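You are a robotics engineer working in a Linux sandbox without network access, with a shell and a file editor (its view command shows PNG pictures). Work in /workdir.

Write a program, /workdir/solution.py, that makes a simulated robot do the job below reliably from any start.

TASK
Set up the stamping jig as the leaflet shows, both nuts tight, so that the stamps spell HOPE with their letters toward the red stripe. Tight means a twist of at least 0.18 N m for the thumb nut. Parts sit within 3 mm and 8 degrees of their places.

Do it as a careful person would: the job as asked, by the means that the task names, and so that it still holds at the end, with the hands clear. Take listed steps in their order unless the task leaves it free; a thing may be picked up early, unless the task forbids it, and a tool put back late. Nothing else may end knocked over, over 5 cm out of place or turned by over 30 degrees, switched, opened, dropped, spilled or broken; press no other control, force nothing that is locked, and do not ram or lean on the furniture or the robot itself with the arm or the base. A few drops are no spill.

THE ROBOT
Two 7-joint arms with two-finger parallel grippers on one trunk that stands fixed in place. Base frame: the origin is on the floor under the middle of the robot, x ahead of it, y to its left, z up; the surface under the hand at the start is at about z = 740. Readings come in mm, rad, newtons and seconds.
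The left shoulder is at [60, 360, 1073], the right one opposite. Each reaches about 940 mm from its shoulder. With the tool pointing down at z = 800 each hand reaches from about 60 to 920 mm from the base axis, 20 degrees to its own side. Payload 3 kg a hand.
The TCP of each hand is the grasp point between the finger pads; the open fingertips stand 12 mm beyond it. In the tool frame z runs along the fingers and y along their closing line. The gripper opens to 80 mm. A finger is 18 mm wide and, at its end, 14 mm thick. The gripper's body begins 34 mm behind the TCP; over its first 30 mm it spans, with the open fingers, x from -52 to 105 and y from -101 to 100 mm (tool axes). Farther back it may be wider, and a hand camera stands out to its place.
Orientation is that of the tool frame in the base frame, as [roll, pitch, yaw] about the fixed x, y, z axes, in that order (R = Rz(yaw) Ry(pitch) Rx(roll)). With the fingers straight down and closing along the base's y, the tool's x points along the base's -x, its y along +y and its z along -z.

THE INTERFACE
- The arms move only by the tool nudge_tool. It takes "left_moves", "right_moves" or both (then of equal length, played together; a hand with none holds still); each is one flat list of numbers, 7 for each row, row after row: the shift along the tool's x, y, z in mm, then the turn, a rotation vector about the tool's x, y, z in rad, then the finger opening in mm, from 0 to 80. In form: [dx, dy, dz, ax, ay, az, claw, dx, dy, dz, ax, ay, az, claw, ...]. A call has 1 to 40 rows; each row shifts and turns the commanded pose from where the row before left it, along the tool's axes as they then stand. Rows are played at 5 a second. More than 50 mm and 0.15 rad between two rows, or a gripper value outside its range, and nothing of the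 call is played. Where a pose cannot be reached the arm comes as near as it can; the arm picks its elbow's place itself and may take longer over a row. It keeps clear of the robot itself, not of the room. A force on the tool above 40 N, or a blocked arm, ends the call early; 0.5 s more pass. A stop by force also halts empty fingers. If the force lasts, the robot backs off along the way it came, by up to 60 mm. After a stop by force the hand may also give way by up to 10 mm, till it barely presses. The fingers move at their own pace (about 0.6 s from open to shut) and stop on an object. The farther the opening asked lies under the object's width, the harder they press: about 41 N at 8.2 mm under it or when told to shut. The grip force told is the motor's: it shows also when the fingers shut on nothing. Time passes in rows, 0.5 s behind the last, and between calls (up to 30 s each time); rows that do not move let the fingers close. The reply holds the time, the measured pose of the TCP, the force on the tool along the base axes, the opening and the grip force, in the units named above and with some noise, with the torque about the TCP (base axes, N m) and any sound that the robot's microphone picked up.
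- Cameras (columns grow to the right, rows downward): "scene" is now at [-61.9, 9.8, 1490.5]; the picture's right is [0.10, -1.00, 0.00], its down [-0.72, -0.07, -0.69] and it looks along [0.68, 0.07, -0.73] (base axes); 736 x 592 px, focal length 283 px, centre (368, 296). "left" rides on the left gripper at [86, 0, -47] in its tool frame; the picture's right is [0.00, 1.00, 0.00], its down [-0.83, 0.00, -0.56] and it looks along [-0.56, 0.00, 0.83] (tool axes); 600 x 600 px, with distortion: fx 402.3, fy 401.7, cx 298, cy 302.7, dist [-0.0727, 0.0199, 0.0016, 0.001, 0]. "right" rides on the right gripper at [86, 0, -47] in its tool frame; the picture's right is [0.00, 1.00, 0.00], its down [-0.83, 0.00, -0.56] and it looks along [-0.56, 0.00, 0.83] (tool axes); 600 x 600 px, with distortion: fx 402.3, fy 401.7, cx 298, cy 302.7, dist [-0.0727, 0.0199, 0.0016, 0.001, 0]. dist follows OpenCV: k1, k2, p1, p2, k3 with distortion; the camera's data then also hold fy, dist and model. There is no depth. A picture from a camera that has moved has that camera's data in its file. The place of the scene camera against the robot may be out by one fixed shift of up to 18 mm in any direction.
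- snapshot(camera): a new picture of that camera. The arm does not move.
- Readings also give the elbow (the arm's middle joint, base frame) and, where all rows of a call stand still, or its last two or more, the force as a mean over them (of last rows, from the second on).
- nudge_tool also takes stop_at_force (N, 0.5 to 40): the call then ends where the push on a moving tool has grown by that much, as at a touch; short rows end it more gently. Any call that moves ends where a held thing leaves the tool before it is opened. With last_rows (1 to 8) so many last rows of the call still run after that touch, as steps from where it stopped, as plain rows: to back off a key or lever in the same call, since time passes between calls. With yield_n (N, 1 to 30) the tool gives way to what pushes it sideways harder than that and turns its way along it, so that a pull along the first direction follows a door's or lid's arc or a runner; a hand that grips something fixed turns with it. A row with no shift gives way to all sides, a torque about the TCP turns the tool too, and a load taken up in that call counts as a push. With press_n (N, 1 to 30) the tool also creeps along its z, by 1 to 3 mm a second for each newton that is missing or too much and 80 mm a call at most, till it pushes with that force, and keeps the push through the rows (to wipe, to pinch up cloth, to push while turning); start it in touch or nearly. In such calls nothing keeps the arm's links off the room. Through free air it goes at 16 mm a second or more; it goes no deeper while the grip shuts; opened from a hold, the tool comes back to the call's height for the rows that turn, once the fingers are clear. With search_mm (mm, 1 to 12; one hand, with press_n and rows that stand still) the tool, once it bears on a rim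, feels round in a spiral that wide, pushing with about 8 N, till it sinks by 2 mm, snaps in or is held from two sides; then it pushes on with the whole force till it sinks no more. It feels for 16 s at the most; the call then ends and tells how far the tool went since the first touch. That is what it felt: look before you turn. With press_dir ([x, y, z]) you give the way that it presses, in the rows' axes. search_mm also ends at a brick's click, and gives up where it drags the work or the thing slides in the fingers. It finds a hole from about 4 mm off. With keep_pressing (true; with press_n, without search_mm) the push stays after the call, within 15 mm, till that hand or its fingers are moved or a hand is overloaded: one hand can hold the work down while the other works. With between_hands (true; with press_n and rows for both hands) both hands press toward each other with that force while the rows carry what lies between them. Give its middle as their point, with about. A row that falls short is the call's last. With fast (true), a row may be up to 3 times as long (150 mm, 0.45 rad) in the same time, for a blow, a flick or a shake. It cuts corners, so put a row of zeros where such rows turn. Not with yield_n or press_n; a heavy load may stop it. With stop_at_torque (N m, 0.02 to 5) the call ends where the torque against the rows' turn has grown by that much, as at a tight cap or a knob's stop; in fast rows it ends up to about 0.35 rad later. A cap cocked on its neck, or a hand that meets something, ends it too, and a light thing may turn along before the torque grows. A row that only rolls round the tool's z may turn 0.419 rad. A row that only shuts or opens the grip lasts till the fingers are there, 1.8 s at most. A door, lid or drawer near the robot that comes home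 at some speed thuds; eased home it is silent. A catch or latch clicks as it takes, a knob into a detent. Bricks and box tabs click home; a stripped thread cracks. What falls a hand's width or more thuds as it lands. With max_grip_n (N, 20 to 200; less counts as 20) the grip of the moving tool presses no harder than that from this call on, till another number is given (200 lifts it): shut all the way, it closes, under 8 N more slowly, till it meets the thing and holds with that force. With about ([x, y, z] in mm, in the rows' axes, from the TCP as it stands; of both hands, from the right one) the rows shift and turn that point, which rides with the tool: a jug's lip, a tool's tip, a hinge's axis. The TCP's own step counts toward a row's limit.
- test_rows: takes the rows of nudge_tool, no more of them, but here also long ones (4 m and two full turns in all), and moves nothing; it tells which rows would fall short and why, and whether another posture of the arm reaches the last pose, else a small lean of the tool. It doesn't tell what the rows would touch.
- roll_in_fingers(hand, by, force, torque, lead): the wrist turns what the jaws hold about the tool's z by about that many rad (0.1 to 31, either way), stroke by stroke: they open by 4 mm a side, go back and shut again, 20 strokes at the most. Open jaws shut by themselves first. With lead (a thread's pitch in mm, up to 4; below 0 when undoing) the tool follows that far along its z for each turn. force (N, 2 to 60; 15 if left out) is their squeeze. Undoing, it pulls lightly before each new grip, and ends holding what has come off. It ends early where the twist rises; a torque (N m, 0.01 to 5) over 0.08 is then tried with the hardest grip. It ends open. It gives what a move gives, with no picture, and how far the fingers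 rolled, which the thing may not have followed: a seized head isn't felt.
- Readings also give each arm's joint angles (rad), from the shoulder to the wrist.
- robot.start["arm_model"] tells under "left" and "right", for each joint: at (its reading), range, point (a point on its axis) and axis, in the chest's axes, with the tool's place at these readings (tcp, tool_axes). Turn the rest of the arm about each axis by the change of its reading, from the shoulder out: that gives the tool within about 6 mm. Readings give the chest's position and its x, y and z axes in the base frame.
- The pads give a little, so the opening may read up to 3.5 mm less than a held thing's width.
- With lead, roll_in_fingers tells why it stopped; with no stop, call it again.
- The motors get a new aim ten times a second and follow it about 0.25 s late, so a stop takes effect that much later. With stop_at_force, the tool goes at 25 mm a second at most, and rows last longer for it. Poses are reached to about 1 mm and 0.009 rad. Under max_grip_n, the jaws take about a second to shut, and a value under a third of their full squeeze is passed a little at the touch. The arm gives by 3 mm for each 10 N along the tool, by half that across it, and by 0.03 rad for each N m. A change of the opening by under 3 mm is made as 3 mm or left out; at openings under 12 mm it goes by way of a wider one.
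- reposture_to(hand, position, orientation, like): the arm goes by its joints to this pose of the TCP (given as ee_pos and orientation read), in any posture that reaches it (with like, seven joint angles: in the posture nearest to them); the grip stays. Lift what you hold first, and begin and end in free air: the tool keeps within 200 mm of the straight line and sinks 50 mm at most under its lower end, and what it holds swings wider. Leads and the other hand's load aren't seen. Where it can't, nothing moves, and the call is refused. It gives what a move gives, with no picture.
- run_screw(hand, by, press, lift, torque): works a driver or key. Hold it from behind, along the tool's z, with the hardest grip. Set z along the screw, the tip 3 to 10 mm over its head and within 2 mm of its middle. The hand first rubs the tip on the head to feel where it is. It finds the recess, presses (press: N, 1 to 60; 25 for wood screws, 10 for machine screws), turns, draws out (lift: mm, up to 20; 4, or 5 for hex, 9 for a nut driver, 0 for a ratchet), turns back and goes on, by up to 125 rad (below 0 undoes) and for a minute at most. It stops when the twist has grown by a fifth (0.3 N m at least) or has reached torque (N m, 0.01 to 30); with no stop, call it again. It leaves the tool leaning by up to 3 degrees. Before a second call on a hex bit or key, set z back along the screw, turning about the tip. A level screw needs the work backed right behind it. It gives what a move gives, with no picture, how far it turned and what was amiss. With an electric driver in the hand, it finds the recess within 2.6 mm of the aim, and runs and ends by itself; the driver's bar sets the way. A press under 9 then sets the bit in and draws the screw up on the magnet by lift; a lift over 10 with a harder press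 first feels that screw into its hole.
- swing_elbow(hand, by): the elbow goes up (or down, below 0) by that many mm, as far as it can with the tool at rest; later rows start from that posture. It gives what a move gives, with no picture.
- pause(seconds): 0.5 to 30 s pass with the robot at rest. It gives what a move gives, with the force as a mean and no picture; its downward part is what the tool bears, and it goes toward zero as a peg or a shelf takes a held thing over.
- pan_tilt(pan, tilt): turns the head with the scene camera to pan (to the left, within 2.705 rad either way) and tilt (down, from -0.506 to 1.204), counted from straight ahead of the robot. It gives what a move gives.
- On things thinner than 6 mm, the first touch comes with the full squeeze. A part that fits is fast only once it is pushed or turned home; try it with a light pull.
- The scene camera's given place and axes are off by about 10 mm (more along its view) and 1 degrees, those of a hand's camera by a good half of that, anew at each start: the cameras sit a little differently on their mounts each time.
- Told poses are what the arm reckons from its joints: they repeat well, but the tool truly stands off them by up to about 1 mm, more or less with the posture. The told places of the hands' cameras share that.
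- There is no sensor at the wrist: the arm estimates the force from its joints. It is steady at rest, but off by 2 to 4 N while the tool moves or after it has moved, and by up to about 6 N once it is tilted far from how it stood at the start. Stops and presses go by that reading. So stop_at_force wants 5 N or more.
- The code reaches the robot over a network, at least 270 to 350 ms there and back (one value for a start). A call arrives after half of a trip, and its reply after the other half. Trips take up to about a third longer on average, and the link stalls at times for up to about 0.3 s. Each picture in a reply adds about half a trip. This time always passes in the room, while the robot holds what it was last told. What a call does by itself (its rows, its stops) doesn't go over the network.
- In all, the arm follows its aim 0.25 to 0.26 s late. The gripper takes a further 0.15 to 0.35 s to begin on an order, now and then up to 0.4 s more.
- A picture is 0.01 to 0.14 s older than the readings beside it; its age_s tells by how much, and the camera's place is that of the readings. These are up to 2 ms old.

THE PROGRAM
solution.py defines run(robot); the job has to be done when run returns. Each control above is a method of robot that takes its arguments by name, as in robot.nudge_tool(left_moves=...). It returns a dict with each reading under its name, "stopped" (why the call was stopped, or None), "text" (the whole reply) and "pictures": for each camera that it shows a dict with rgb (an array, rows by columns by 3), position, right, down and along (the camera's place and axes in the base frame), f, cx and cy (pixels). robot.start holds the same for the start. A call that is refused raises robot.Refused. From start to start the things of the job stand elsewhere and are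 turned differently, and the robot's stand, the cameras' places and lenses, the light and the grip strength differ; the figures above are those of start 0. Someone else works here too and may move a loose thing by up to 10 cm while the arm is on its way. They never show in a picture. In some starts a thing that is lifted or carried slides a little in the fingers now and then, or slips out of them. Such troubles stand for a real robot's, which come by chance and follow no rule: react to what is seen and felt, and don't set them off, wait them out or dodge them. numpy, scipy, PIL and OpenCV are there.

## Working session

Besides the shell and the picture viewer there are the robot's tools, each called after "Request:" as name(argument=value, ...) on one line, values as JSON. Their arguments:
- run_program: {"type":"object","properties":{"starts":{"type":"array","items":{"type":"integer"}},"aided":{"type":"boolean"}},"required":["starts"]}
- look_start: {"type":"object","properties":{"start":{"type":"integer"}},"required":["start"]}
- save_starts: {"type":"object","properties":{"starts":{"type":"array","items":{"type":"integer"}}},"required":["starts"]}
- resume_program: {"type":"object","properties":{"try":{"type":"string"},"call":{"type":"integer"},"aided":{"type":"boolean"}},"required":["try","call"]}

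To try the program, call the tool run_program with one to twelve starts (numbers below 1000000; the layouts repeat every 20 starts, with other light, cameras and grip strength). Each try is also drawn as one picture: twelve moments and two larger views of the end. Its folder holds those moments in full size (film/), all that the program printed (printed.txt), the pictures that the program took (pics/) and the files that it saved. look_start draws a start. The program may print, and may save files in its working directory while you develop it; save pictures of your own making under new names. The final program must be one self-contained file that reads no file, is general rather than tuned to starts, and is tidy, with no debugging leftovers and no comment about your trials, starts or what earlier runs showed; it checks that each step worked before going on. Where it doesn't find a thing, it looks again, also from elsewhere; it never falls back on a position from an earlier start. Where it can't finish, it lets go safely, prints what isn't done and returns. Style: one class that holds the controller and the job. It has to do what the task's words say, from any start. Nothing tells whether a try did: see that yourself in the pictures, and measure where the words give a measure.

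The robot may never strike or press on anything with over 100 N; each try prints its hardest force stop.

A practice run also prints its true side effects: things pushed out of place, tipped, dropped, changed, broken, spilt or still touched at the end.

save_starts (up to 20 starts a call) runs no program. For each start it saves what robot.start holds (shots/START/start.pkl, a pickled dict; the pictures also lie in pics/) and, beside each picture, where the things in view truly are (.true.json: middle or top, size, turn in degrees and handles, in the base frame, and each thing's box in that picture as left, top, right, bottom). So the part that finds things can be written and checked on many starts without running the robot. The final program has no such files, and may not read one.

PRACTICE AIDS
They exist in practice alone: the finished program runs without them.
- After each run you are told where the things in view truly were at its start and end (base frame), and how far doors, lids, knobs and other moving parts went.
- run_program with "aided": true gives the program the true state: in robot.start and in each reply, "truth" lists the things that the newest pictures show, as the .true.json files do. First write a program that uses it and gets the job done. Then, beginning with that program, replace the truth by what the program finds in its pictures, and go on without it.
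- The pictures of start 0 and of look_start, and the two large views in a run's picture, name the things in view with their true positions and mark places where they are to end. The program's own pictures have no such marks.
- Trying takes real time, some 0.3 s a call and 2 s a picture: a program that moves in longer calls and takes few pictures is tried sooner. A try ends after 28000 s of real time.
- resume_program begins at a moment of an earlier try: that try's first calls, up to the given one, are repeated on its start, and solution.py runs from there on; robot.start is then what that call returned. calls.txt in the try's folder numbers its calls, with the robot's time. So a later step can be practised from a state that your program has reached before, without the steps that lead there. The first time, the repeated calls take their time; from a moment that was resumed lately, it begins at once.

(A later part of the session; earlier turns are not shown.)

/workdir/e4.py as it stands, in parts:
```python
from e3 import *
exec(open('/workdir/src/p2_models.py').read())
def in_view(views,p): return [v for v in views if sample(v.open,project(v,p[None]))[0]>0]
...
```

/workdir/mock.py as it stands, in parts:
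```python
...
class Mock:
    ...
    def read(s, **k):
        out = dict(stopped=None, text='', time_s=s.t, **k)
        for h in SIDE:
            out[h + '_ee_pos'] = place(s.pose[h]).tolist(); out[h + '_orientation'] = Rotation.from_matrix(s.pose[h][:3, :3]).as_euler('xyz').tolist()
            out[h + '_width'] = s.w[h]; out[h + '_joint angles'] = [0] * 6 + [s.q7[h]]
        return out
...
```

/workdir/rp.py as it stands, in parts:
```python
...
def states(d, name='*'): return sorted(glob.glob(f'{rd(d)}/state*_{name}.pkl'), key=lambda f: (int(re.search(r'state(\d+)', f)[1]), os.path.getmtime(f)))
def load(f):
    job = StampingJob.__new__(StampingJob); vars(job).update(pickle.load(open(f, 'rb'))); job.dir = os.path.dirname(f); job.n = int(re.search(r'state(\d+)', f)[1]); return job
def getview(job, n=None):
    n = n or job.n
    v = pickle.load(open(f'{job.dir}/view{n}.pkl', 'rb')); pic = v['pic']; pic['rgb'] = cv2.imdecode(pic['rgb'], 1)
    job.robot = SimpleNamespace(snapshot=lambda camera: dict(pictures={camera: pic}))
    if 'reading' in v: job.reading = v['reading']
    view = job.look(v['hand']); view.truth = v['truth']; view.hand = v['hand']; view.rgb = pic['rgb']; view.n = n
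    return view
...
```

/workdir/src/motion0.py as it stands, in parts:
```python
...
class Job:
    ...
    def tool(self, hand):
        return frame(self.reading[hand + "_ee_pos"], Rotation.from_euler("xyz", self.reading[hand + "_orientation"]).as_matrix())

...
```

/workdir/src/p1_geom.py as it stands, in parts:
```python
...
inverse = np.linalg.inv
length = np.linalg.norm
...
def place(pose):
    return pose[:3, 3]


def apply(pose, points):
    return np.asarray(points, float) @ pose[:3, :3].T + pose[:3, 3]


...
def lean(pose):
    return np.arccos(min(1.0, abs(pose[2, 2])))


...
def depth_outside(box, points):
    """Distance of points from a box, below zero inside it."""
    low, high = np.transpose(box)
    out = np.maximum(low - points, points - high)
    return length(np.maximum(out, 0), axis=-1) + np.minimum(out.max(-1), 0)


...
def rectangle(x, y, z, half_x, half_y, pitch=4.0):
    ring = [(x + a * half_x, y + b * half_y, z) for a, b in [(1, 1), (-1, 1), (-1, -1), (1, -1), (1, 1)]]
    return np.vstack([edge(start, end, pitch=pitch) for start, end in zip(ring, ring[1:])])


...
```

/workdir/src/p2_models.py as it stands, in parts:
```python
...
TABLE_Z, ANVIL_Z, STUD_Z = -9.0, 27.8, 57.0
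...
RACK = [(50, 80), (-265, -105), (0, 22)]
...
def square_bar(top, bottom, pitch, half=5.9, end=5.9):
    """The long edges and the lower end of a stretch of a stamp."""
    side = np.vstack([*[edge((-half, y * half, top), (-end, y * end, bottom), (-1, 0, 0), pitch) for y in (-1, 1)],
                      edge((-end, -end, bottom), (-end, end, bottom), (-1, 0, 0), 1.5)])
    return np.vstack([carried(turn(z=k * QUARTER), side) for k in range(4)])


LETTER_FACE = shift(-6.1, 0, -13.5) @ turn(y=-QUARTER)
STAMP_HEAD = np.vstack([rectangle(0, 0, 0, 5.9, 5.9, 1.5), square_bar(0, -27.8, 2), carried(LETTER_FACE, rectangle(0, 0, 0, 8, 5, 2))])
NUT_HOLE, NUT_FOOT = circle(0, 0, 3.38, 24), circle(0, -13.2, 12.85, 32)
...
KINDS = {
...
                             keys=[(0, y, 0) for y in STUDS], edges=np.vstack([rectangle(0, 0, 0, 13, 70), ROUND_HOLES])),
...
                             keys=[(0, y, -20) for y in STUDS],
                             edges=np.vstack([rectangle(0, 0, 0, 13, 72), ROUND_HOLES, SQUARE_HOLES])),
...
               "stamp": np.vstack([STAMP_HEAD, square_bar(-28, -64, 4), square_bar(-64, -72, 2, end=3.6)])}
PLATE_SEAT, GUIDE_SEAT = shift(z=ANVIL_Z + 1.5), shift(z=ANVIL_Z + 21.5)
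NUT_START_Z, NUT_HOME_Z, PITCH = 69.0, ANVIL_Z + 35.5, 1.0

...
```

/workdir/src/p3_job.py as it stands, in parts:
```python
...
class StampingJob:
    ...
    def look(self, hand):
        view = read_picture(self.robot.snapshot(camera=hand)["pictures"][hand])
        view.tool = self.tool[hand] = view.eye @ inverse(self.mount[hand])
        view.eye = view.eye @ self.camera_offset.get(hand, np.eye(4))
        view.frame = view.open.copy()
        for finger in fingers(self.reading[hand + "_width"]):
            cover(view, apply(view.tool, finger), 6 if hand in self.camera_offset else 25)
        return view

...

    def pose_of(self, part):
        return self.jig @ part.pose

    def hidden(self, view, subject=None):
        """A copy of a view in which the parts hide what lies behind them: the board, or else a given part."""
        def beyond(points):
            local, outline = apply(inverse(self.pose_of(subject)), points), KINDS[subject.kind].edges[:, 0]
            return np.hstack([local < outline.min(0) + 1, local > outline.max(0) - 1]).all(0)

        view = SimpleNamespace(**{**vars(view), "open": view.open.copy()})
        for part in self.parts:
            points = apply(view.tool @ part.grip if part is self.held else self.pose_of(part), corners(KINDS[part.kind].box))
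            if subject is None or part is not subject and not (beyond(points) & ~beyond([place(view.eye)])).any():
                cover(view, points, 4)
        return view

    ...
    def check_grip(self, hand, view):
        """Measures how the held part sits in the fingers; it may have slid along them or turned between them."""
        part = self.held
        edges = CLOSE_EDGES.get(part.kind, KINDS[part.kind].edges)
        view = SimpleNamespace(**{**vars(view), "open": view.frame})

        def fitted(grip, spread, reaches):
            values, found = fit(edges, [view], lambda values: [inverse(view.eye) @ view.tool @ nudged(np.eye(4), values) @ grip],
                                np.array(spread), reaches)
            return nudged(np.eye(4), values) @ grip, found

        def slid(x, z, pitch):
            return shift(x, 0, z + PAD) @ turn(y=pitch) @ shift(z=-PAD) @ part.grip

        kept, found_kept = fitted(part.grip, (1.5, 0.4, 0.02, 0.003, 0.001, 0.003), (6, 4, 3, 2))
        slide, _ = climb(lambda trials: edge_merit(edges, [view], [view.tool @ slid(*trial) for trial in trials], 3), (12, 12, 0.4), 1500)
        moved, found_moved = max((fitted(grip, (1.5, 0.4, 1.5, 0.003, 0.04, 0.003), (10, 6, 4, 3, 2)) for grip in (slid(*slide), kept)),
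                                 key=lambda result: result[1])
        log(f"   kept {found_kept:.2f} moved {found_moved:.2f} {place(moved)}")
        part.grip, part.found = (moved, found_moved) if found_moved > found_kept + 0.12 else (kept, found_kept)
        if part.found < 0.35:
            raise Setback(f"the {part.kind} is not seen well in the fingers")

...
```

```bash
cd /workdir && python - <<'E'
p='src/p2_models.py'; s=open(p).read()
s=s.replace('rectangle(0, 0, 0, 5.9, 5.9, 1.5)','rectangle(0, 0, 0, 5.6, 5.6, 1.5)').replace('square_bar(-28, -64, 4), square_bar(-64, -72, 2, end=3.6)','square_bar(-28, -63.8, 4), square_bar(-63.8, -72, 2, end=3.5)')
open(p,'w').write(s)
p='src/p3_job.py'; s=open(p).read()
s=s.replace('''    def pose_of(self, part):
        return self.jig @ part.pose
''','''    def pose_of(self, part):
        return self.tool[part.hand] @ part.grip if part is self.held else self.jig @ part.pose
''')
s=s.replace('points = apply(view.tool @ part.grip if part is self.held else self.pose_of(part), corners','points = apply(self.pose_of(part), corners')
s=s.replace('''        view = SimpleNamespace(**{**vars(view), "open": view.frame})

''','''        view = self.hidden(view, part)
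        sunk = part.kind == "stamp" and any(depth_outside(box, apply(inverse(self.jig) @ self.pose_of(part), (0, 0, -68))) < 0
                                            for box in (RACK, GUIDE_BOX))
        if sunk:
            edges = STAMP_HEAD

''')
s=s.replace("(12, 12, 0.4), 1500)","(14, 20, 0.01 if sunk else 0.4), 3000)").replace("(1.5, 0.4, 1.5, 0.003, 0.04, 0.003)","(1.5, 0.4, 1.5, 0.003, 0.001 if sunk else 0.04, 0.003)")
s=s.replace("        view.frame = view.open.copy()\n","")
open(p,'w').write(s)
p='src/p2_models.py'; s=open(p).read()
s=s.replace('NUT_START_Z, NUT_HOME_Z, PITCH','GUIDE_BOX = [(-13, 13), (-72, 72), (ANVIL_Z, ANVIL_Z + 21.5)]\nNUT_START_Z, NUT_HOME_Z, PITCH')
open(p,'w').write(s)
E
cat > t6.py <<'E'
from rp import *
import rp, collections
rp.log=lambda *a: out.append(' '.join(map(str,a)))
E=collections.defaultdict(list)
for d in sorted(glob.glob('/workdir/runs/'+sys.argv[1]+'*')):
    g=None; last=None
    for f in states(d,'check_grip'):
        job=load(f); P=job.held; out=[]
        key=(P.kind,P.letter,tuple(place(P.pose).round()))
        if key==last: P.grip=g
        last=key; g0=P.grip
        v=getview(job)
        try: job.check_grip(v.hand,v)
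        except Setback as e: print(d[-2:],job.n,e,out)
        g=P.grip
        mid=apply(v.tool@g,(0,0,KINDS[P.kind].box[2][0]/2))
        t=min([t for t in v.truth if P.kind in t['name']],key=lambda t:length(mid-t['centre']))
        e=mid-t['centre']; dl=np.degrees(lean(v.tool@g))-t['tilt']; E[P.kind].append((*e,dl,P.found))
        if abs(e).max()>1.9 or abs(dl)>1.8 or P.found<.5: print(d[-2:],job.n,P.kind,place(g0),place(g),e.round(1),round(dl,1),out[0])
for k,e in E.items(): print(k,len(e),np.mean(e,0),np.std(e,0),np.min(e,0)[-1])
E
python t6.py 014
```

```text
22 113 nut [0.3  0.   1.95] [ 0.14 -0.47  1.95] [-0.2 -1.9 -0.4] 0.1    kept 0.72 moved 0.72 [-0.04 -0.48  2.06]
22 157 the nut is not seen well in the fingers ['   kept 0.00 moved 0.00 [ 4.81 -0.52 -3.55]']
22 157 nut [ 0.43 -0.52  5.39] [ 0.43 -0.52  5.39] [-0.3 -1.8 -0.6] 0.4    kept 0.00 moved 0.00 [ 4.81 -0.52 -3.55]
22 163 the nut is not seen well in the fingers ['   kept 0.30 moved 0.35 [ 1.29 -0.57  5.13]']
22 163 nut [ 0.43 -0.52  5.39] [ 0.85 -0.65  5.39] [-0.5 -2.4  0. ] 0.2    kept 0.30 moved 0.35 [ 1.29 -0.57  5.13]
22 207 stamp [ 0.31  0.   -6.23] [ 2.01 -0.6  -6.63] [-0.2 -2.6 -0. ] 1.6    kept 0.56 moved 0.79 [ 2.01 -0.6  -6.63]
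22 209 stamp [ 2.01 -0.6  -6.63] [ 2.04 -0.59 -6.63] [-0.  -2.8  0.6] 1.6    kept 0.83 moved 0.89 [ 2.93 -0.59 -7.28]
22 218 stamp [ 2.04 -0.59 -6.63] [ 2.09 -0.69 -6.63] [ 0.2 -2.8 -0.3] -0.5    kept 0.67 moved 0.69 [ 2.29 -0.71 -6.78]
22 251 stamp [ 0.    0.   -5.97] [ 1.55 -0.49 -6.32] [-0.8 -2.4  0.2] 1.0    kept 0.69 moved 0.81 [ 1.55 -0.49 -6.32]
22 253 stamp [ 1.55 -0.49 -6.32] [ 1.5  -0.6  -6.32] [-0.6 -2.   0.1] 1.0    kept 0.95 moved 0.87 [ 0.19 -0.56 -5.79]
22 259 stamp [ 1.5  -0.6  -6.32] [ 1.58 -0.68 -6.32] [ 0.3 -2.5  0.6] 1.0    kept 0.66 moved 0.66 [ 1.64 -0.69 -6.36]
23 166 nut [1.99 0.25 1.19] [2.82 0.26 1.19] [ 1.  -2.1  1. ] 0.2    kept 0.74 moved 0.73 [2.04 0.28 1.65]
25 99 nut [0.13 0.   1.23] [-15.37   0.26  10.51] [11.7 -2.1 -6.3] 4.7    kept 0.15 moved 0.61 [-15.37   0.26  10.51]
25 101 nut [-15.37   0.26  10.51] [-15.39   0.39  10.5 ] [ 0.1 12.3 -6.5] -2.7    kept 0.63 moved 0.67 [-13.58   0.45   9.6 ]
25 110 the nut is not seen well in the fingers ['   kept 0.06 moved 0.27 [-21.44   0.52   1.63]']
25 110 nut [-15.39   0.39  10.5 ] [-21.44   0.52   1.63] [-0.2 18.8  2.9] 0.7    kept 0.06 moved 0.27 [-21.44   0.52   1.63]
26 155 nut [0.51 0.   3.46] [-0.05 -0.34  2.54] [ 2.4  1.2 -2.5] 1.6    kept 0.50 moved 0.76 [-0.05 -0.34  2.54]
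26 157 the nut is not seen well in the fingers ['   kept 0.00 moved 0.00 [ 5.39 -0.34 -6.39]']
26 157 nut [-0.05 -0.34  2.54] [-0.05 -0.34  2.54] [-0.6  2.3 -2.3] 1.6    kept 0.00 moved 0.00 [ 5.39 -0.34 -6.39]
26 165 nut [-0.05 -0.34  2.54] [-0.11 -0.34  2.54] [-0.8  2.7 -1.9] 1.6    kept 0.78 moved 0.80 [ 1.21 -0.31  1.75]
34 149 nut [0.12 0.   3.73] [-0.77  0.44  2.99] [ 0.3  5.3 -2.5] 2.0    kept 0.40 moved 0.70 [-0.77  0.44  2.99]
34 151 nut [-0.77  0.44  2.99] [-0.77  0.45  2.99] [ 0.2  4.4 -2.1] 0.6    kept 0.70 moved 0.74 [0.23 0.4  2.42]
34 163 nut [-0.77  0.45  2.99] [-0.32  0.36  2.99] [ 0.2  2.5 -1.1] 1.4    kept 0.83 moved 0.83 [-0.33  0.35  2.99]
34 214 stamp [-0.28  0.   -5.06] [-1.16  0.11  6.73] [ 0.1 -0.7 -1.2] 2.8    kept 0.34 moved 0.69 [-1.16  0.11  6.73]
37 158 nut [-0.26  0.    1.67] [-1.28 -0.25  1.67] [-1.   1.9 -1.3] 0.1    kept 0.76 moved 0.78 [-0.54 -0.29  1.25]
37 236 stamp [-0.69 -0.34 -6.18] [ 0.38 -0.47 17.01] [-0.6  7.5  3.3] 1.2    kept 0.41 moved 0.64 [ 0.38 -0.47 17.01]
plate 24 [-0.07  0.2  -0.2   0.12  0.87] [0.34 0.64 0.36 0.3  0.07] 0.7367957433064779
guide 24 [-0.18  0.03  0.22  0.14  0.9 ] [0.47 0.7  0.41 0.26 0.04] 0.7882319459127723
nut 54 [ 0.18  0.74 -0.77  0.4   0.72] [1.75 3.33 1.42 0.86 0.18] 0.0
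stamp 95 [-0.05 -0.54 -0.07  0.13  0.78] [0.59 1.22 0.65 0.58 0.11] 0.5865433812141418
```

```bash
cd /workdir && ls && wc -l src/*.py && cat src/p1_geom.py
```

```text
__pycache__
base.py
build.sh
c1.npy
cal.pkl
data.py
e1.py
e2.py
e3.py
e4.py
geo.py
keep
layouts.pkl
lg.sh
mklay.py
mock.py
mont.py
o.txt
pics
rp.py
runs
shots
sm.py
solution.py
src
start0
t1.py
t2.py
t3.py
t4.py
t5.py
t6.py
t7.py
t8.py
t9.py
v
   71 src/dev.py
  151 src/motion0.py
  286 src/p1_geom.py
  185 src/p2_models.py
  671 src/p3_job.py
 1364 total
"""Sets up the stamping jig: plate, guide, two thumb nuts, then the stamps that spell the word.

Lengths are in mm, angles in rad, and a pose is a 4 x 4 matrix. The jig's frame lies on the
board under the middle of the jig, with x pointing away from the red stripe and z up. A loose
part's frame lies in the middle of its top face, with y along its length.
"""
from itertools import combinations, permutations, product
from types import SimpleNamespace

import cv2
import numpy as np
from scipy.ndimage import gaussian_filter1d, maximum_filter
from scipy.spatial.transform import Rotation

QUARTER = np.pi / 2
GAMMA = 2.2
SIDE = {"left": 1, "right": -1}
inverse = np.linalg.inv
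length = np.linalg.norm


# ---------------------------------------------------------------- geometry

def shift(x=0.0, y=0.0, z=0.0):
    pose = np.eye(4)
    pose[:3, 3] = x, y, z
    return pose


def turn(x=0.0, y=0.0, z=0.0):
    pose = np.eye(4)
    pose[:3, :3] = cv2.Rodrigues(np.array([x, y, z], float))[0]
    return pose


def nudged(pose, change):
    """The pose, shifted along and turned about its own axes."""
    return pose @ shift(*change[:3]) @ turn(*change[3:6])


def place(pose):
    return pose[:3, 3]


def apply(pose, points):
    return np.asarray(points, float) @ pose[:3, :3].T + pose[:3, 3]


def twist(pose):
    return Rotation.from_matrix(pose[:3, :3]).as_rotvec()


def heading(pose):
    return np.arctan2(-pose[0, 1], pose[1, 1])


def lean(pose):
    return np.arccos(min(1.0, abs(pose[2, 2])))


def wrap(angle):
    return (angle + np.pi) % (2 * np.pi) - np.pi


def hand_axes(yaw, tilt=0.0, roll=0.0):
    """Fingers down; at yaw 0 the camera is on the robot's side, and a tilt raises the camera."""
    return turn(z=yaw) @ turn(y=tilt) @ turn(x=roll) @ turn(y=np.pi)


def corners(box):
    return np.array(list(product(*box)), float)


def shell(box, pitch):
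    """Points all over the surface of a box."""
    grid = corners([np.linspace(low, high, int(np.ceil((high - low) / pitch)) + 1) for low, high in box])
    return grid[np.isclose(grid[:, :, None], box).any((1, 2))]


def depth_outside(box, points):
    """Distance of points from a box, below zero inside it."""
    low, high = np.transpose(box)
    out = np.maximum(low - points, points - high)
    return length(np.maximum(out, 0), axis=-1) + np.minimum(out.max(-1), 0)


# ---------------------------------------------------------------- shapes
# A shape lists points on a thing's edges, each as [point, direction of the edge, normal of its face].

def edge(start, end, normal=(0, 0, 1), pitch=4.0):
    start, along = np.array(start, float), np.subtract(end, start)
    shares = np.linspace(0, 1, max(2, round(length(along) / pitch)) + 2)[1:-1]
    return np.array([[start + share * along, along / length(along), normal] for share in shares])


def rectangle(x, y, z, half_x, half_y, pitch=4.0):
    ring = [(x + a * half_x, y + b * half_y, z) for a, b in [(1, 1), (-1, 1), (-1, -1), (1, -1), (1, 1)]]
    return np.vstack([edge(start, end, pitch=pitch) for start, end in zip(ring, ring[1:])])


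def circle(y, z, radius, count):
    angles = np.arange(count) * 2 * np.pi / count
    return np.array([[(radius * c, y + radius * s, z), (-s, c, 0), (0, 0, 1)]
                     for c, s in zip(np.cos(angles), np.sin(angles))])


def carried(pose, shape):
    return shape @ pose[:3, :3].T + np.outer((1, 0, 0), place(pose))


# ---------------------------------------------------------------- pictures

def read_picture(picture):
    axes = np.transpose([picture["right"], picture["down"], picture["along"]])
    eye = shift(*picture["position"]) @ turn(*Rotation.from_matrix(axes).as_rotvec())
    lens = np.array([[picture["f"], 0, picture["cx"]], [0, picture.get("fy", picture["f"]), picture["cy"]], [0, 0, 1]])
    image = cv2.GaussianBlur(picture["rgb"].astype(np.float32) ** GAMMA, (0, 0), 0.7) ** (1 / GAMMA)
    return SimpleNamespace(eye=eye, lens=lens, warp=np.array(picture.get("dist", np.zeros(5)), float), image=image,
                           soft=cv2.GaussianBlur(image, (0, 0), 1.0), open=np.pad(np.ones(np.subtract(image.shape[:2], 12), np.uint8), 6))


def to_pixels(view, points):
    """Pixels of points that are given in the camera's frame."""
    x, y = np.moveaxis(points[..., :2] / np.maximum(points[..., 2:], 1), -1, 0)
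    k1, k2, p1, p2, k3 = view.warp
    r2 = np.minimum(x * x + y * y, 3)
    gain = 1 + r2 * (k1 + r2 * (k2 + r2 * k3))
    bent = [x * gain + 2 * p1 * x * y + p2 * (r2 + 2 * x * x), y * gain + p1 * (r2 + 2 * y * y) + 2 * p2 * x * y]
    return np.stack(bent, -1) * np.diag(view.lens)[:2] + view.lens[:2, 2]


def project(view, points):
    return to_pixels(view, apply(inverse(view.eye), points))


def sample(image, pixels):
    """The image's values at pixels; zero outside it."""
    flat = pixels.reshape(-1, 2).astype(np.float32)
    grid = np.resize(flat, (len(flat) // 1000 + 1, 1000, 2))
    values = cv2.remap(image, grid, None, cv2.INTER_LINEAR).reshape(-1, *image.shape[2:])
    return values[:len(flat)].reshape(pixels.shape[:-1] + image.shape[2:])


def cover(view, points, margin):
    """Marks as hidden what lies behind a convex body."""
    hull = cv2.convexHull(np.clip(project(view, points), -3000, 3000).astype(np.int32))
    cv2.fillConvexPoly(view.open, hull, 0)
    cv2.polylines(view.open, [hull], True, 0, 2 * margin + 1)


def plan_view(view, pose, span_x, span_y, pitch):
    """The picture laid flat on the x-y plane of a pose: points, their colours and which are in view."""
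    x, y = np.meshgrid(np.arange(*span_x, pitch), np.arange(*span_y, pitch), indexing="ij")
    points = apply(pose, np.stack([x, y, 0 * x], -1))
    pixels = project(view, points)
    return points, sample(view.image, pixels), sample(view.open, pixels) > 0


def at_height(view, points, z):
    """Where the lines of sight through points meet a level plane."""
    rays = points - place(view.eye)
    return place(view.eye) + rays * (z - view.eye[2, 3]) / rays[..., 2:]


def redness(colours):
    return (colours[..., 0] - colours[..., 1]) / (colours[..., 0] + colours[..., 1] + 12)


def saturation(colours):
    return np.ptp(colours, axis=-1) / (colours.max(-1) + 6)


def edge_pixels(view, shapes):
    """Pixels of edge points given in the camera's frame, the directions across them, and which can be seen."""
    points, along, normals = np.moveaxis(shapes, -2, 0)
    pixels = to_pixels(view, points)
    across = (to_pixels(view, points + 0.1 * along) - pixels)[..., ::-1] * (1, -1)
    across /= length(across, axis=-1, keepdims=True) + 1e-9
    facing = (points * normals).sum(-1) < -0.15 * length(points, axis=-1)
    return pixels, across, facing & (sample(view.open, pixels) > 0)


def find_edges(view, shape, reach):
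    """The picture's edges within reach (pixels) of a shape given in the camera's frame."""
    pixels, across, seen = edge_pixels(view, shape)
    steps = np.arange(-reach - 2, reach + 2.01, 0.25)
    lines = pixels[:, None] + steps[:, None] * across[:, None]
    along = across[:, None, ::-1] * (1, -1)
    light = np.mean([sample(view.image, lines + side * along) ** GAMMA for side in (-1, 0, 1)], axis=0)
    slope = 4 * length(gaussian_filter1d(light, 2.5, axis=1, order=1), axis=2)
    level = length(light, axis=2) + 40 ** GAMMA
    peaks = (slope >= np.roll(slope, 1, 1)) & (slope > np.roll(slope, -1, 1)) & (abs(steps) < reach)
    merit = peaks * np.sqrt(slope / level) * np.exp(-0.5 * (steps / reach) ** 2)
    best, index = np.clip(merit.argmax(1), 1, len(steps) - 2), np.arange(len(shape))
    before, peak, after = (slope[index, best + side] for side in (-1, 0, 1))
    offset = steps[best] + 0.25 * np.clip((before - after) / (2 * (before - 2 * peak + after) - 1e-6), -1, 1)
    weight = seen * merit.any(1) * np.clip((peak / level[index, best] - 0.03) / 0.07, 0, 1)
    return pixels + offset[:, None] * across, across, weight, seen


def fit(shape, views, posing, spread, reaches):
    """Fits a shape to the edges in pictures.

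    posing(values) gives the shape's pose in each camera's frame; the values start at zero and are
    expected within spread. Each camera may also stand a little off its told place. Returns the
    values and the share of the edge points in view that were found where they should be.
    """
    def poses(trial):
        offsets = 0.15 * trial[len(spread):].reshape(-1, 3)
        return [shift(*offset) @ pose for offset, pose in zip(offsets, posing(trial[:len(spread)] * spread))]

    def misses(trial):
        drawn = [to_pixels(view, apply(pose, shape[:, 0])) for view, pose in zip(views, poses(trial))]
        return ((np.concatenate(drawn) - pixels) * across).sum(1)

    state = np.zeros(len(spread) + 3 * len(views))
    free = np.eye(len(state))[:len(state) if len(views) > 1 else len(spread)]
    for reach in reaches:
        found = [find_edges(view, carried(pose, shape), reach) for view, pose in zip(views, poses(state))]
        pixels, across, weight, seen = (np.concatenate(part) for part in zip(*found))
        miss = misses(state)
        slopes = np.transpose([(misses(state + 1e-3 * unit) - miss) / 1e-3 for unit in free]) @ free
        step = np.zeros(len(state))
        for scale in np.geomspace(reach, max(0.5, reach / 4), 8):
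            weighted = slopes.T * weight / (1 + ((miss + slopes @ step) / scale) ** 2) / max(1, scale) ** 2
            step = -np.linalg.solve(weighted @ slopes + np.eye(len(state)), weighted @ miss + state)
        state += step
    hits = weight * (abs(misses(state)) < 1.3)
    return state[:len(spread)] * spread, hits.sum() / max(seen.sum(), 0.15 * len(shape))


def refine(shape, views, pose, spread, reaches=(6, 4, 3, 2, 2)):
    """The pose that fits best near a given one, and the share of the edges found."""
    change, found = fit(shape, views, lambda values: [inverse(view.eye) @ nudged(pose, values) for view in views],
                        np.array(spread, float), reaches)
    return nudged(pose, change), found


def edge_merit(shape, views, poses, width):
    """For each of many poses, how strongly the pictures change across the shape's edges."""
    total, count = 0.0, 0.0
    for view in views:
        local = inverse(view.eye) @ np.asarray(poses)
        shapes = np.einsum("hij,nkj->hnki", local[:, :3, :3], shape)
        shapes[:, :, 0] += local[:, None, :3, 3]
        pixels, across, seen = edge_pixels(view, shapes)
        one, other = (sample(view.soft, pixels + side * width * across) for side in (1, -1))
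        contrast = length(one - other, axis=-1) / (length(one + other, axis=-1) / 2 + 60)
        total, count = total + (seen * np.tanh(contrast / 0.2)).sum(1), count + seen.sum(1)
    return total / np.maximum(count, 0.2 * len(shape) * len(views))


def climb(merit, spread, first=400, rounds=8):
    """Looks for the values, within about spread of zero, with the most merit. Returns both."""
    dice = np.random.default_rng(0)
    spread = np.array(spread, float)
    trials = dice.uniform(-1, 1, (first, len(spread))) * spread
    merits = merit(trials)
    for scale in first ** (-1 / len(spread)) * np.geomspace(1, 0.15, rounds):
        best = np.argsort(-merits)[:12]
        fresh = np.repeat(trials[best], 12, 0) + dice.normal(size=(144, len(spread))) * spread * scale
        trials, merits = np.vstack([trials[best], fresh]), np.concatenate([merits[best], merit(fresh)])
    return trials[merits.argmax()], merits.max()


def painted(patches):
    """Points and their colours on level patches, of which each hides the earlier ones."""
    points, colours = np.zeros((0, 3)), np.zeros((0, 3))
    for (x, y), z, pitch, colour in patches:
        free = depth_outside([x, y], points[:, :2]) > 2
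        fresh = corners([np.linspace(low + 3, high - 3, 2 + int((high - low) / step))
                         for (low, high), step in zip((x, y), pitch)] + [[z]])
        points, colours = np.vstack([points[free], fresh]), np.vstack([colours[free], [colour] * len(fresh)])
    return points, colours


def likeness(view, paint, poses):
    """For each of many poses in the camera's frame, how well the picture's colours follow painted points."""
    pixels = to_pixels(view, paint[0] @ poses[:, :3, :3].transpose(0, 2, 1) + poses[:, None, :3, 3])
    seen = (sample(view.open, pixels) > 0)[..., None]
    count = seen.sum(1, keepdims=True) + 1e-3
    one, other = (seen * (logs - (seen * logs).sum(1, keepdims=True) / count)
                  for logs in (np.log(sample(view.image, pixels) + 15), np.log(paint[1] + 15)))
    one, other = (logs - 0.5 * logs.mean(2, keepdims=True) for logs in (one, other))
    match = (one * other).sum((1, 2)) / np.sqrt((one * one).sum((1, 2)) * (other * other).sum((1, 2)) + 1e-6)
    return match * np.minimum(1, count.ravel() / (0.4 * len(paint[0])))
```

```bash
cd /workdir && cat src/p2_models.py
```

```text
# ---------------------------------------------------------------- the things

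STUDS = (60, -60)
SOCKETS = (30, 10, -10, -30)
RACK_SLOTS = (-125, -165, -205, -245)
TABLE_Z, ANVIL_Z, STUD_Z = -9.0, 27.8, 57.0

LABEL = rectangle(-64, 0, 0.1, 8, 55)
STRIPE = np.vstack([edge((-25.8, -79.5, 20), (-25.8, 79.5, 20)),
                    *[edge((-35, y, 20), (-25.8, y, 20), pitch=1.5) for y in (-79.5, 79.5)]])
MARKS = np.vstack([LABEL, STRIPE, rectangle(30, 0, 0, 110, 280, 16)])
ANVIL = rectangle(0, 0, ANVIL_Z, 8.9, 72)
WOOD, WHITE, BLACK = (150, 120, 70), (150, 150, 145), (15, 15, 15)
JIG_PAINT = painted([([(-115, 160), (-315, 315)], TABLE_Z, (22, 30), WOOD),
                     ([(-80, 140), (-280, 280)], 0, (30, 30), (60, 35, 22)),
                     ([(-72, -56), (-55, 55)], 0, (20, 10), (130, 120, 95)),
                     ([(-35, 35), (-85, 85)], 19, (12, 14), BLACK),
                     ([(-36, -26), (-80, 80)], 20, (20, 7), (160, 30, 20)),
                     ([(-9, 9), (-72, 72)], ANVIL_Z, (20, 10), (110, 110, 110))])
BOARD = [(-80, 140), (-280, 280), (TABLE_Z, 0)]
RACK = [(50, 80), (-265, -105), (0, 22)]
FIXTURES = [[(-600, 900), (-900, 900), (-100, TABLE_Z)], BOARD, RACK, [(-36, 35), (-85, 85), (0, 20)],
            [(-9, 9), (-72, 72), (0, ANVIL_Z)], *[[(-3, 3), (y - 3, y + 3), (0, STUD_Z)] for y in STUDS],
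            *[[(-37, -13), (y - 6, y + 6), (0, 10)] for y in (145, 235)]]

LEAFLET_SLOPE = turn(y=np.radians(-70))
LEAFLET = [(-10, 288), (-218, 218), (-60, 7)]
LEAFLET_FACE = apply(LEAFLET_SLOPE, corners([(5, 12, 20), np.linspace(-204, 204, 50), [0]]))
LEAFLET_AROUND = np.vstack([corners([(-7, -14), np.linspace(-225, 225, 50), [0]]),
                            corners([(0, 8, 16), (-245, -232, -219, 219, 232, 245), [0]])])

HAND = np.vstack([shell(box, pitch) for box, pitch in [
    ([(-19, 19), (-102, 102), (-50, -34)], 10), ([(-31, 31), (-102, 102), (-126, -50)], 26),
    ([(-53, -26), (-19, 19), (-85, -42)], 10), ([(72, 112), (-20, 20), (-84, -38)], 10),
    ([(25, 85), (-12, 12), (-90, -60)], 15), ([(-55, 55), (-55, 55), (-300, -126)], 45)]])
FINGER = np.vstack([shell(box, 7) for box in [
    [(-9, 9), (0, 14), (-6, 12)], [(-10.5, 10.5), (0, 20), (-20, -6)], [(-10.5, 10.5), (0, 27), (-34, -20)]]])
PAD, WRIST, FOREARM_REACH = 7.0, 207.0, 719.0


def fingers(opening):
    return [(FINGER + (0, opening / 2, 0)) * (1, side, 1) for side in (1, -1)]


def square_bar(top, bottom, pitch, half=5.9, end=5.9):
    """The long edges and the lower end of a stretch of a stamp."""
    side = np.vstack([*[edge((-half, y * half, top), (-end, y * end, bottom), (-1, 0, 0), pitch) for y in (-1, 1)],
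                      edge((-end, -end, bottom), (-end, end, bottom), (-1, 0, 0), 1.5)])
    return np.vstack([carried(turn(z=k * QUARTER), side) for k in range(4)])


LETTER_FACE = shift(-6.1, 0, -13.5) @ turn(y=-QUARTER)
STAMP_HEAD = np.vstack([rectangle(0, 0, 0, 5.6, 5.6, 1.5), square_bar(0, -27.8, 2), carried(LETTER_FACE, rectangle(0, 0, 0, 8, 5, 2))])
NUT_HOLE, NUT_FOOT = circle(0, 0, 3.38, 24), circle(0, -13.2, 12.85, 32)
NUT_FOOT[:, 2] = np.cross(NUT_FOOT[:, 1], (0, 0, 1))
ROUND_HOLES = np.vstack([circle(y, 0, 3.45, 16) for y in STUDS])
SQUARE_HOLES = np.vstack([rectangle(0, y, 0, 6.45, 6.45, 2.5) for y in SOCKETS])
# hold: the range of heights, from the top face, for the middle of the pads. keys: the points that must meet
# their mates. way_in: how far the part travels from meeting them to its seat.
KINDS = {
    "plate": SimpleNamespace(box=[(-13, 13), (-70, 70), (-1.5, 0)], hold=(-1, 2), way_in=29.5, sure=0.55,
                             keys=[(0, y, 0) for y in STUDS], edges=np.vstack([rectangle(0, 0, 0, 13, 70), ROUND_HOLES])),
    "guide": SimpleNamespace(box=[(-13, 13), (-72, 72), (-20, 0)], hold=(-9, -1), way_in=28.0, sure=0.55,
                             keys=[(0, y, -20) for y in STUDS],
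                             edges=np.vstack([rectangle(0, 0, 0, 13, 72), ROUND_HOLES, SQUARE_HOLES])),
    "nut": SimpleNamespace(box=[(-13, 13), (-13, 13), (-14, 0)], hold=(-5.5, -2), way_in=2.0, sure=0.45,
                           keys=[(0, 0, -14)], edges=np.vstack([circle(0, -0.8, 12.85, 48), NUT_HOLE, NUT_FOOT])),
    "stamp": SimpleNamespace(box=[(-6, 6), (-6, 6), (-72, 0)], hold=(-13, -8), way_in=20.0, sure=0.35,
                             keys=[(0, -6, -72), (0, 6, -72)], edges=STAMP_HEAD),
}
CLOSE_EDGES = {"nut": np.vstack([circle(0, 0, 12.2, 48), NUT_HOLE, NUT_FOOT]),
               "stamp": np.vstack([STAMP_HEAD, square_bar(-28, -63.8, 4), square_bar(-63.8, -72, 2, end=3.5)])}
PLATE_SEAT, GUIDE_SEAT = shift(z=ANVIL_Z + 1.5), shift(z=ANVIL_Z + 21.5)
GUIDE_BOX = [(-13, 13), (-72, 72), (ANVIL_Z, ANVIL_Z + 21.5)]
NUT_START_Z, NUT_HOME_Z, PITCH = 69.0, ANVIL_Z + 35.5, 1.0


def new_part(kind, pose, found=0.0):
    return SimpleNamespace(kind=kind, pose=pose, found=found, seated=False, tight=False, hand=None, grip=None, letter=None)


# ---------------------------------------------------------------- finding them

def warmth(colours):
    return np.log((colours[..., 0] + 10) / (colours[..., 2] + 10))


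def dark_holes(view, plane):
    """Small dark spots in a bright face near a plane: their points on it, and the colour round each."""
    points, colours, seen = plan_view(view, plane, (-260, 290), (-440, 440), 0.8)
    bright = np.log(cv2.GaussianBlur(colours[..., :2].mean(-1), (0, 0), 1.0) + 10)
    ring = np.round(circle(0, 0, 8, 12)[:, 0, :2]).astype(int)
    depth = np.min([np.roll(bright * seen, step, (0, 1)) for step in ring], axis=0) - bright
    depth = cv2.GaussianBlur(np.maximum(depth, 0) * seen, (0, 0), 1.5)
    spots = np.argwhere((depth > 0.12) & (depth == maximum_filter(depth, 11)))
    return [(points[i, j], np.median(colours[tuple(((ring + (i, j)) % bright.shape).T)], axis=0)) for i, j in spots]


def guess_nut(view, views, hole):
    def pose(values):
        return shift(*at_height(view, hole, hole[2] + values[0])) @ turn(*values[1:])

    values, _ = climb(lambda trials: edge_merit(KINDS["nut"].edges, views, [pose(t) for t in trials], 1.5),
                      (18, 0.75, 0.75), 300, 5)
    return pose(values)


def bar_pose(one, other, roll=0.0):
    along = (one - other) / length(one - other)
    return shift(*(one + other) / 2) @ turn(z=np.arctan2(-along[0], along[1])) @ turn(x=np.arcsin(along[2])) @ turn(y=roll)


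def guess_bar(kind, view, views, one, other):
    """A plate or guide whose round holes lie on two lines of sight, if the edges speak for one."""
    z = view.eye[2, 3] + (one[2] - view.eye[2, 3]) * (STUDS[0] - STUDS[1]) / length(one - other)

    def pose(values):
        return bar_pose(at_height(view, one, z + values[0] + values[1]), at_height(view, other, z + values[0] - values[1]), values[2])

    edges = KINDS[kind].edges
    if edge_merit(edges, [view], [pose((0, 0, 0))], 2)[0] > 0.45:
        return pose(climb(lambda trials: edge_merit(edges, views, [pose(t) for t in trials], 2), (10, 15, 0.4), 150, 4)[0])


def guess_leaflet(views, jig):
    """The leaflet's foot: where the table's warm colour gives way to pale card."""
    pale = []
    for view in views:
        pixels = project(view, apply(jig, JIG_PAINT[0][JIG_PAINT[0][:, 2] == TABLE_Z]))
        wood = np.median(warmth(sample(view.image, pixels[sample(view.open, pixels) > 0])))
        pale.append(np.clip((wood - warmth(view.image)) / 0.25 - 1.3, -1, 1).astype(np.float32) * view.open)
    points = np.vstack([LEAFLET_FACE, LEAFLET_AROUND])
    signs = np.where(np.arange(len(points)) < len(LEAFLET_FACE), 1, -1) / len(points)

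    def pose(values):
        return jig @ shift(200 + values[0], values[1], TABLE_Z) @ turn(z=values[2])

    def merit(trials):
        placed = np.array([apply(pose(trial), points) for trial in trials])
        return np.mean([sample(image, project(view, placed)) @ signs for view, image in zip(views, pale)], axis=0)

    values, best = climb(merit, (70, 220, 0.3), 1200)
    return pose(values) if best > 0.15 else None


def guess_jig(view, around, spread, trials):
    def pose(values):
        return around @ shift(*values[:2]) @ turn(z=values[2])

    values, match = climb(lambda tried: likeness(view, JIG_PAINT, inverse(view.eye) @ np.array([pose(t) for t in tried])),
                          spread, trials)
    return pose(values) if match > 0.6 else None


def hand_eye(views, jig):
    """From pictures of the bare jig: how the camera sits off its told place, the jig's pose, the share of edges found."""
    def merit(trials):
        jigs = np.array([jig @ shift(*trial[:2]) @ turn(z=trial[2]) for trial in trials])
        backs = np.array([shift(*-trial[3:]) for trial in trials])
        return sum(likeness(view, JIG_PAINT, backs @ inverse(view.eye) @ jigs) for view in views)

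    rough, _ = climb(merit, (15, 15, 0.04, 12, 12, 20), 300)

    def solved(values):
        return nudged(shift(*rough[3:]), values), jig @ shift(*values[6:9] + (*rough[:2], 0)) @ turn(z=rough[2] + values[9])

    def posing(values):
        offset, pose = solved(values)
        return [inverse(view.eye @ offset) @ pose for view in views]

    values, found = fit(np.vstack([MARKS, ANVIL]), views, posing,
                        np.array([6, 6, 6, 0.015, 0.015, 0.015, 10, 10, 3, 0.03]), (10, 8, 6, 4, 3, 2, 2))
    return *solved(values), found


def letter_match(view, stamp, letter):
    """How much the label on a stamp's front looks like a letter."""
    _, colours, _ = plan_view(view, stamp @ LETTER_FACE, (-7, 7), (-4.75, 4.75), 0.25)
    glyph = cv2.putText(np.zeros((140, 140), np.uint8), letter, (15, 120), cv2.FONT_HERSHEY_SIMPLEX, 4, 255, 12)
    left, top, width, height = cv2.boundingRect(glyph)
    glyph = cv2.resize(glyph[top:top + height, left:left + width], (25, 34), interpolation=cv2.INTER_AREA)
    glyph = cv2.GaussianBlur(np.pad(glyph, 3).astype(np.float32), (0, 0), 1.5)
    return cv2.matchTemplate(-colours[::-1, ::-1].mean(-1), glyph, cv2.TM_CCOEFF_NORMED).max()
```

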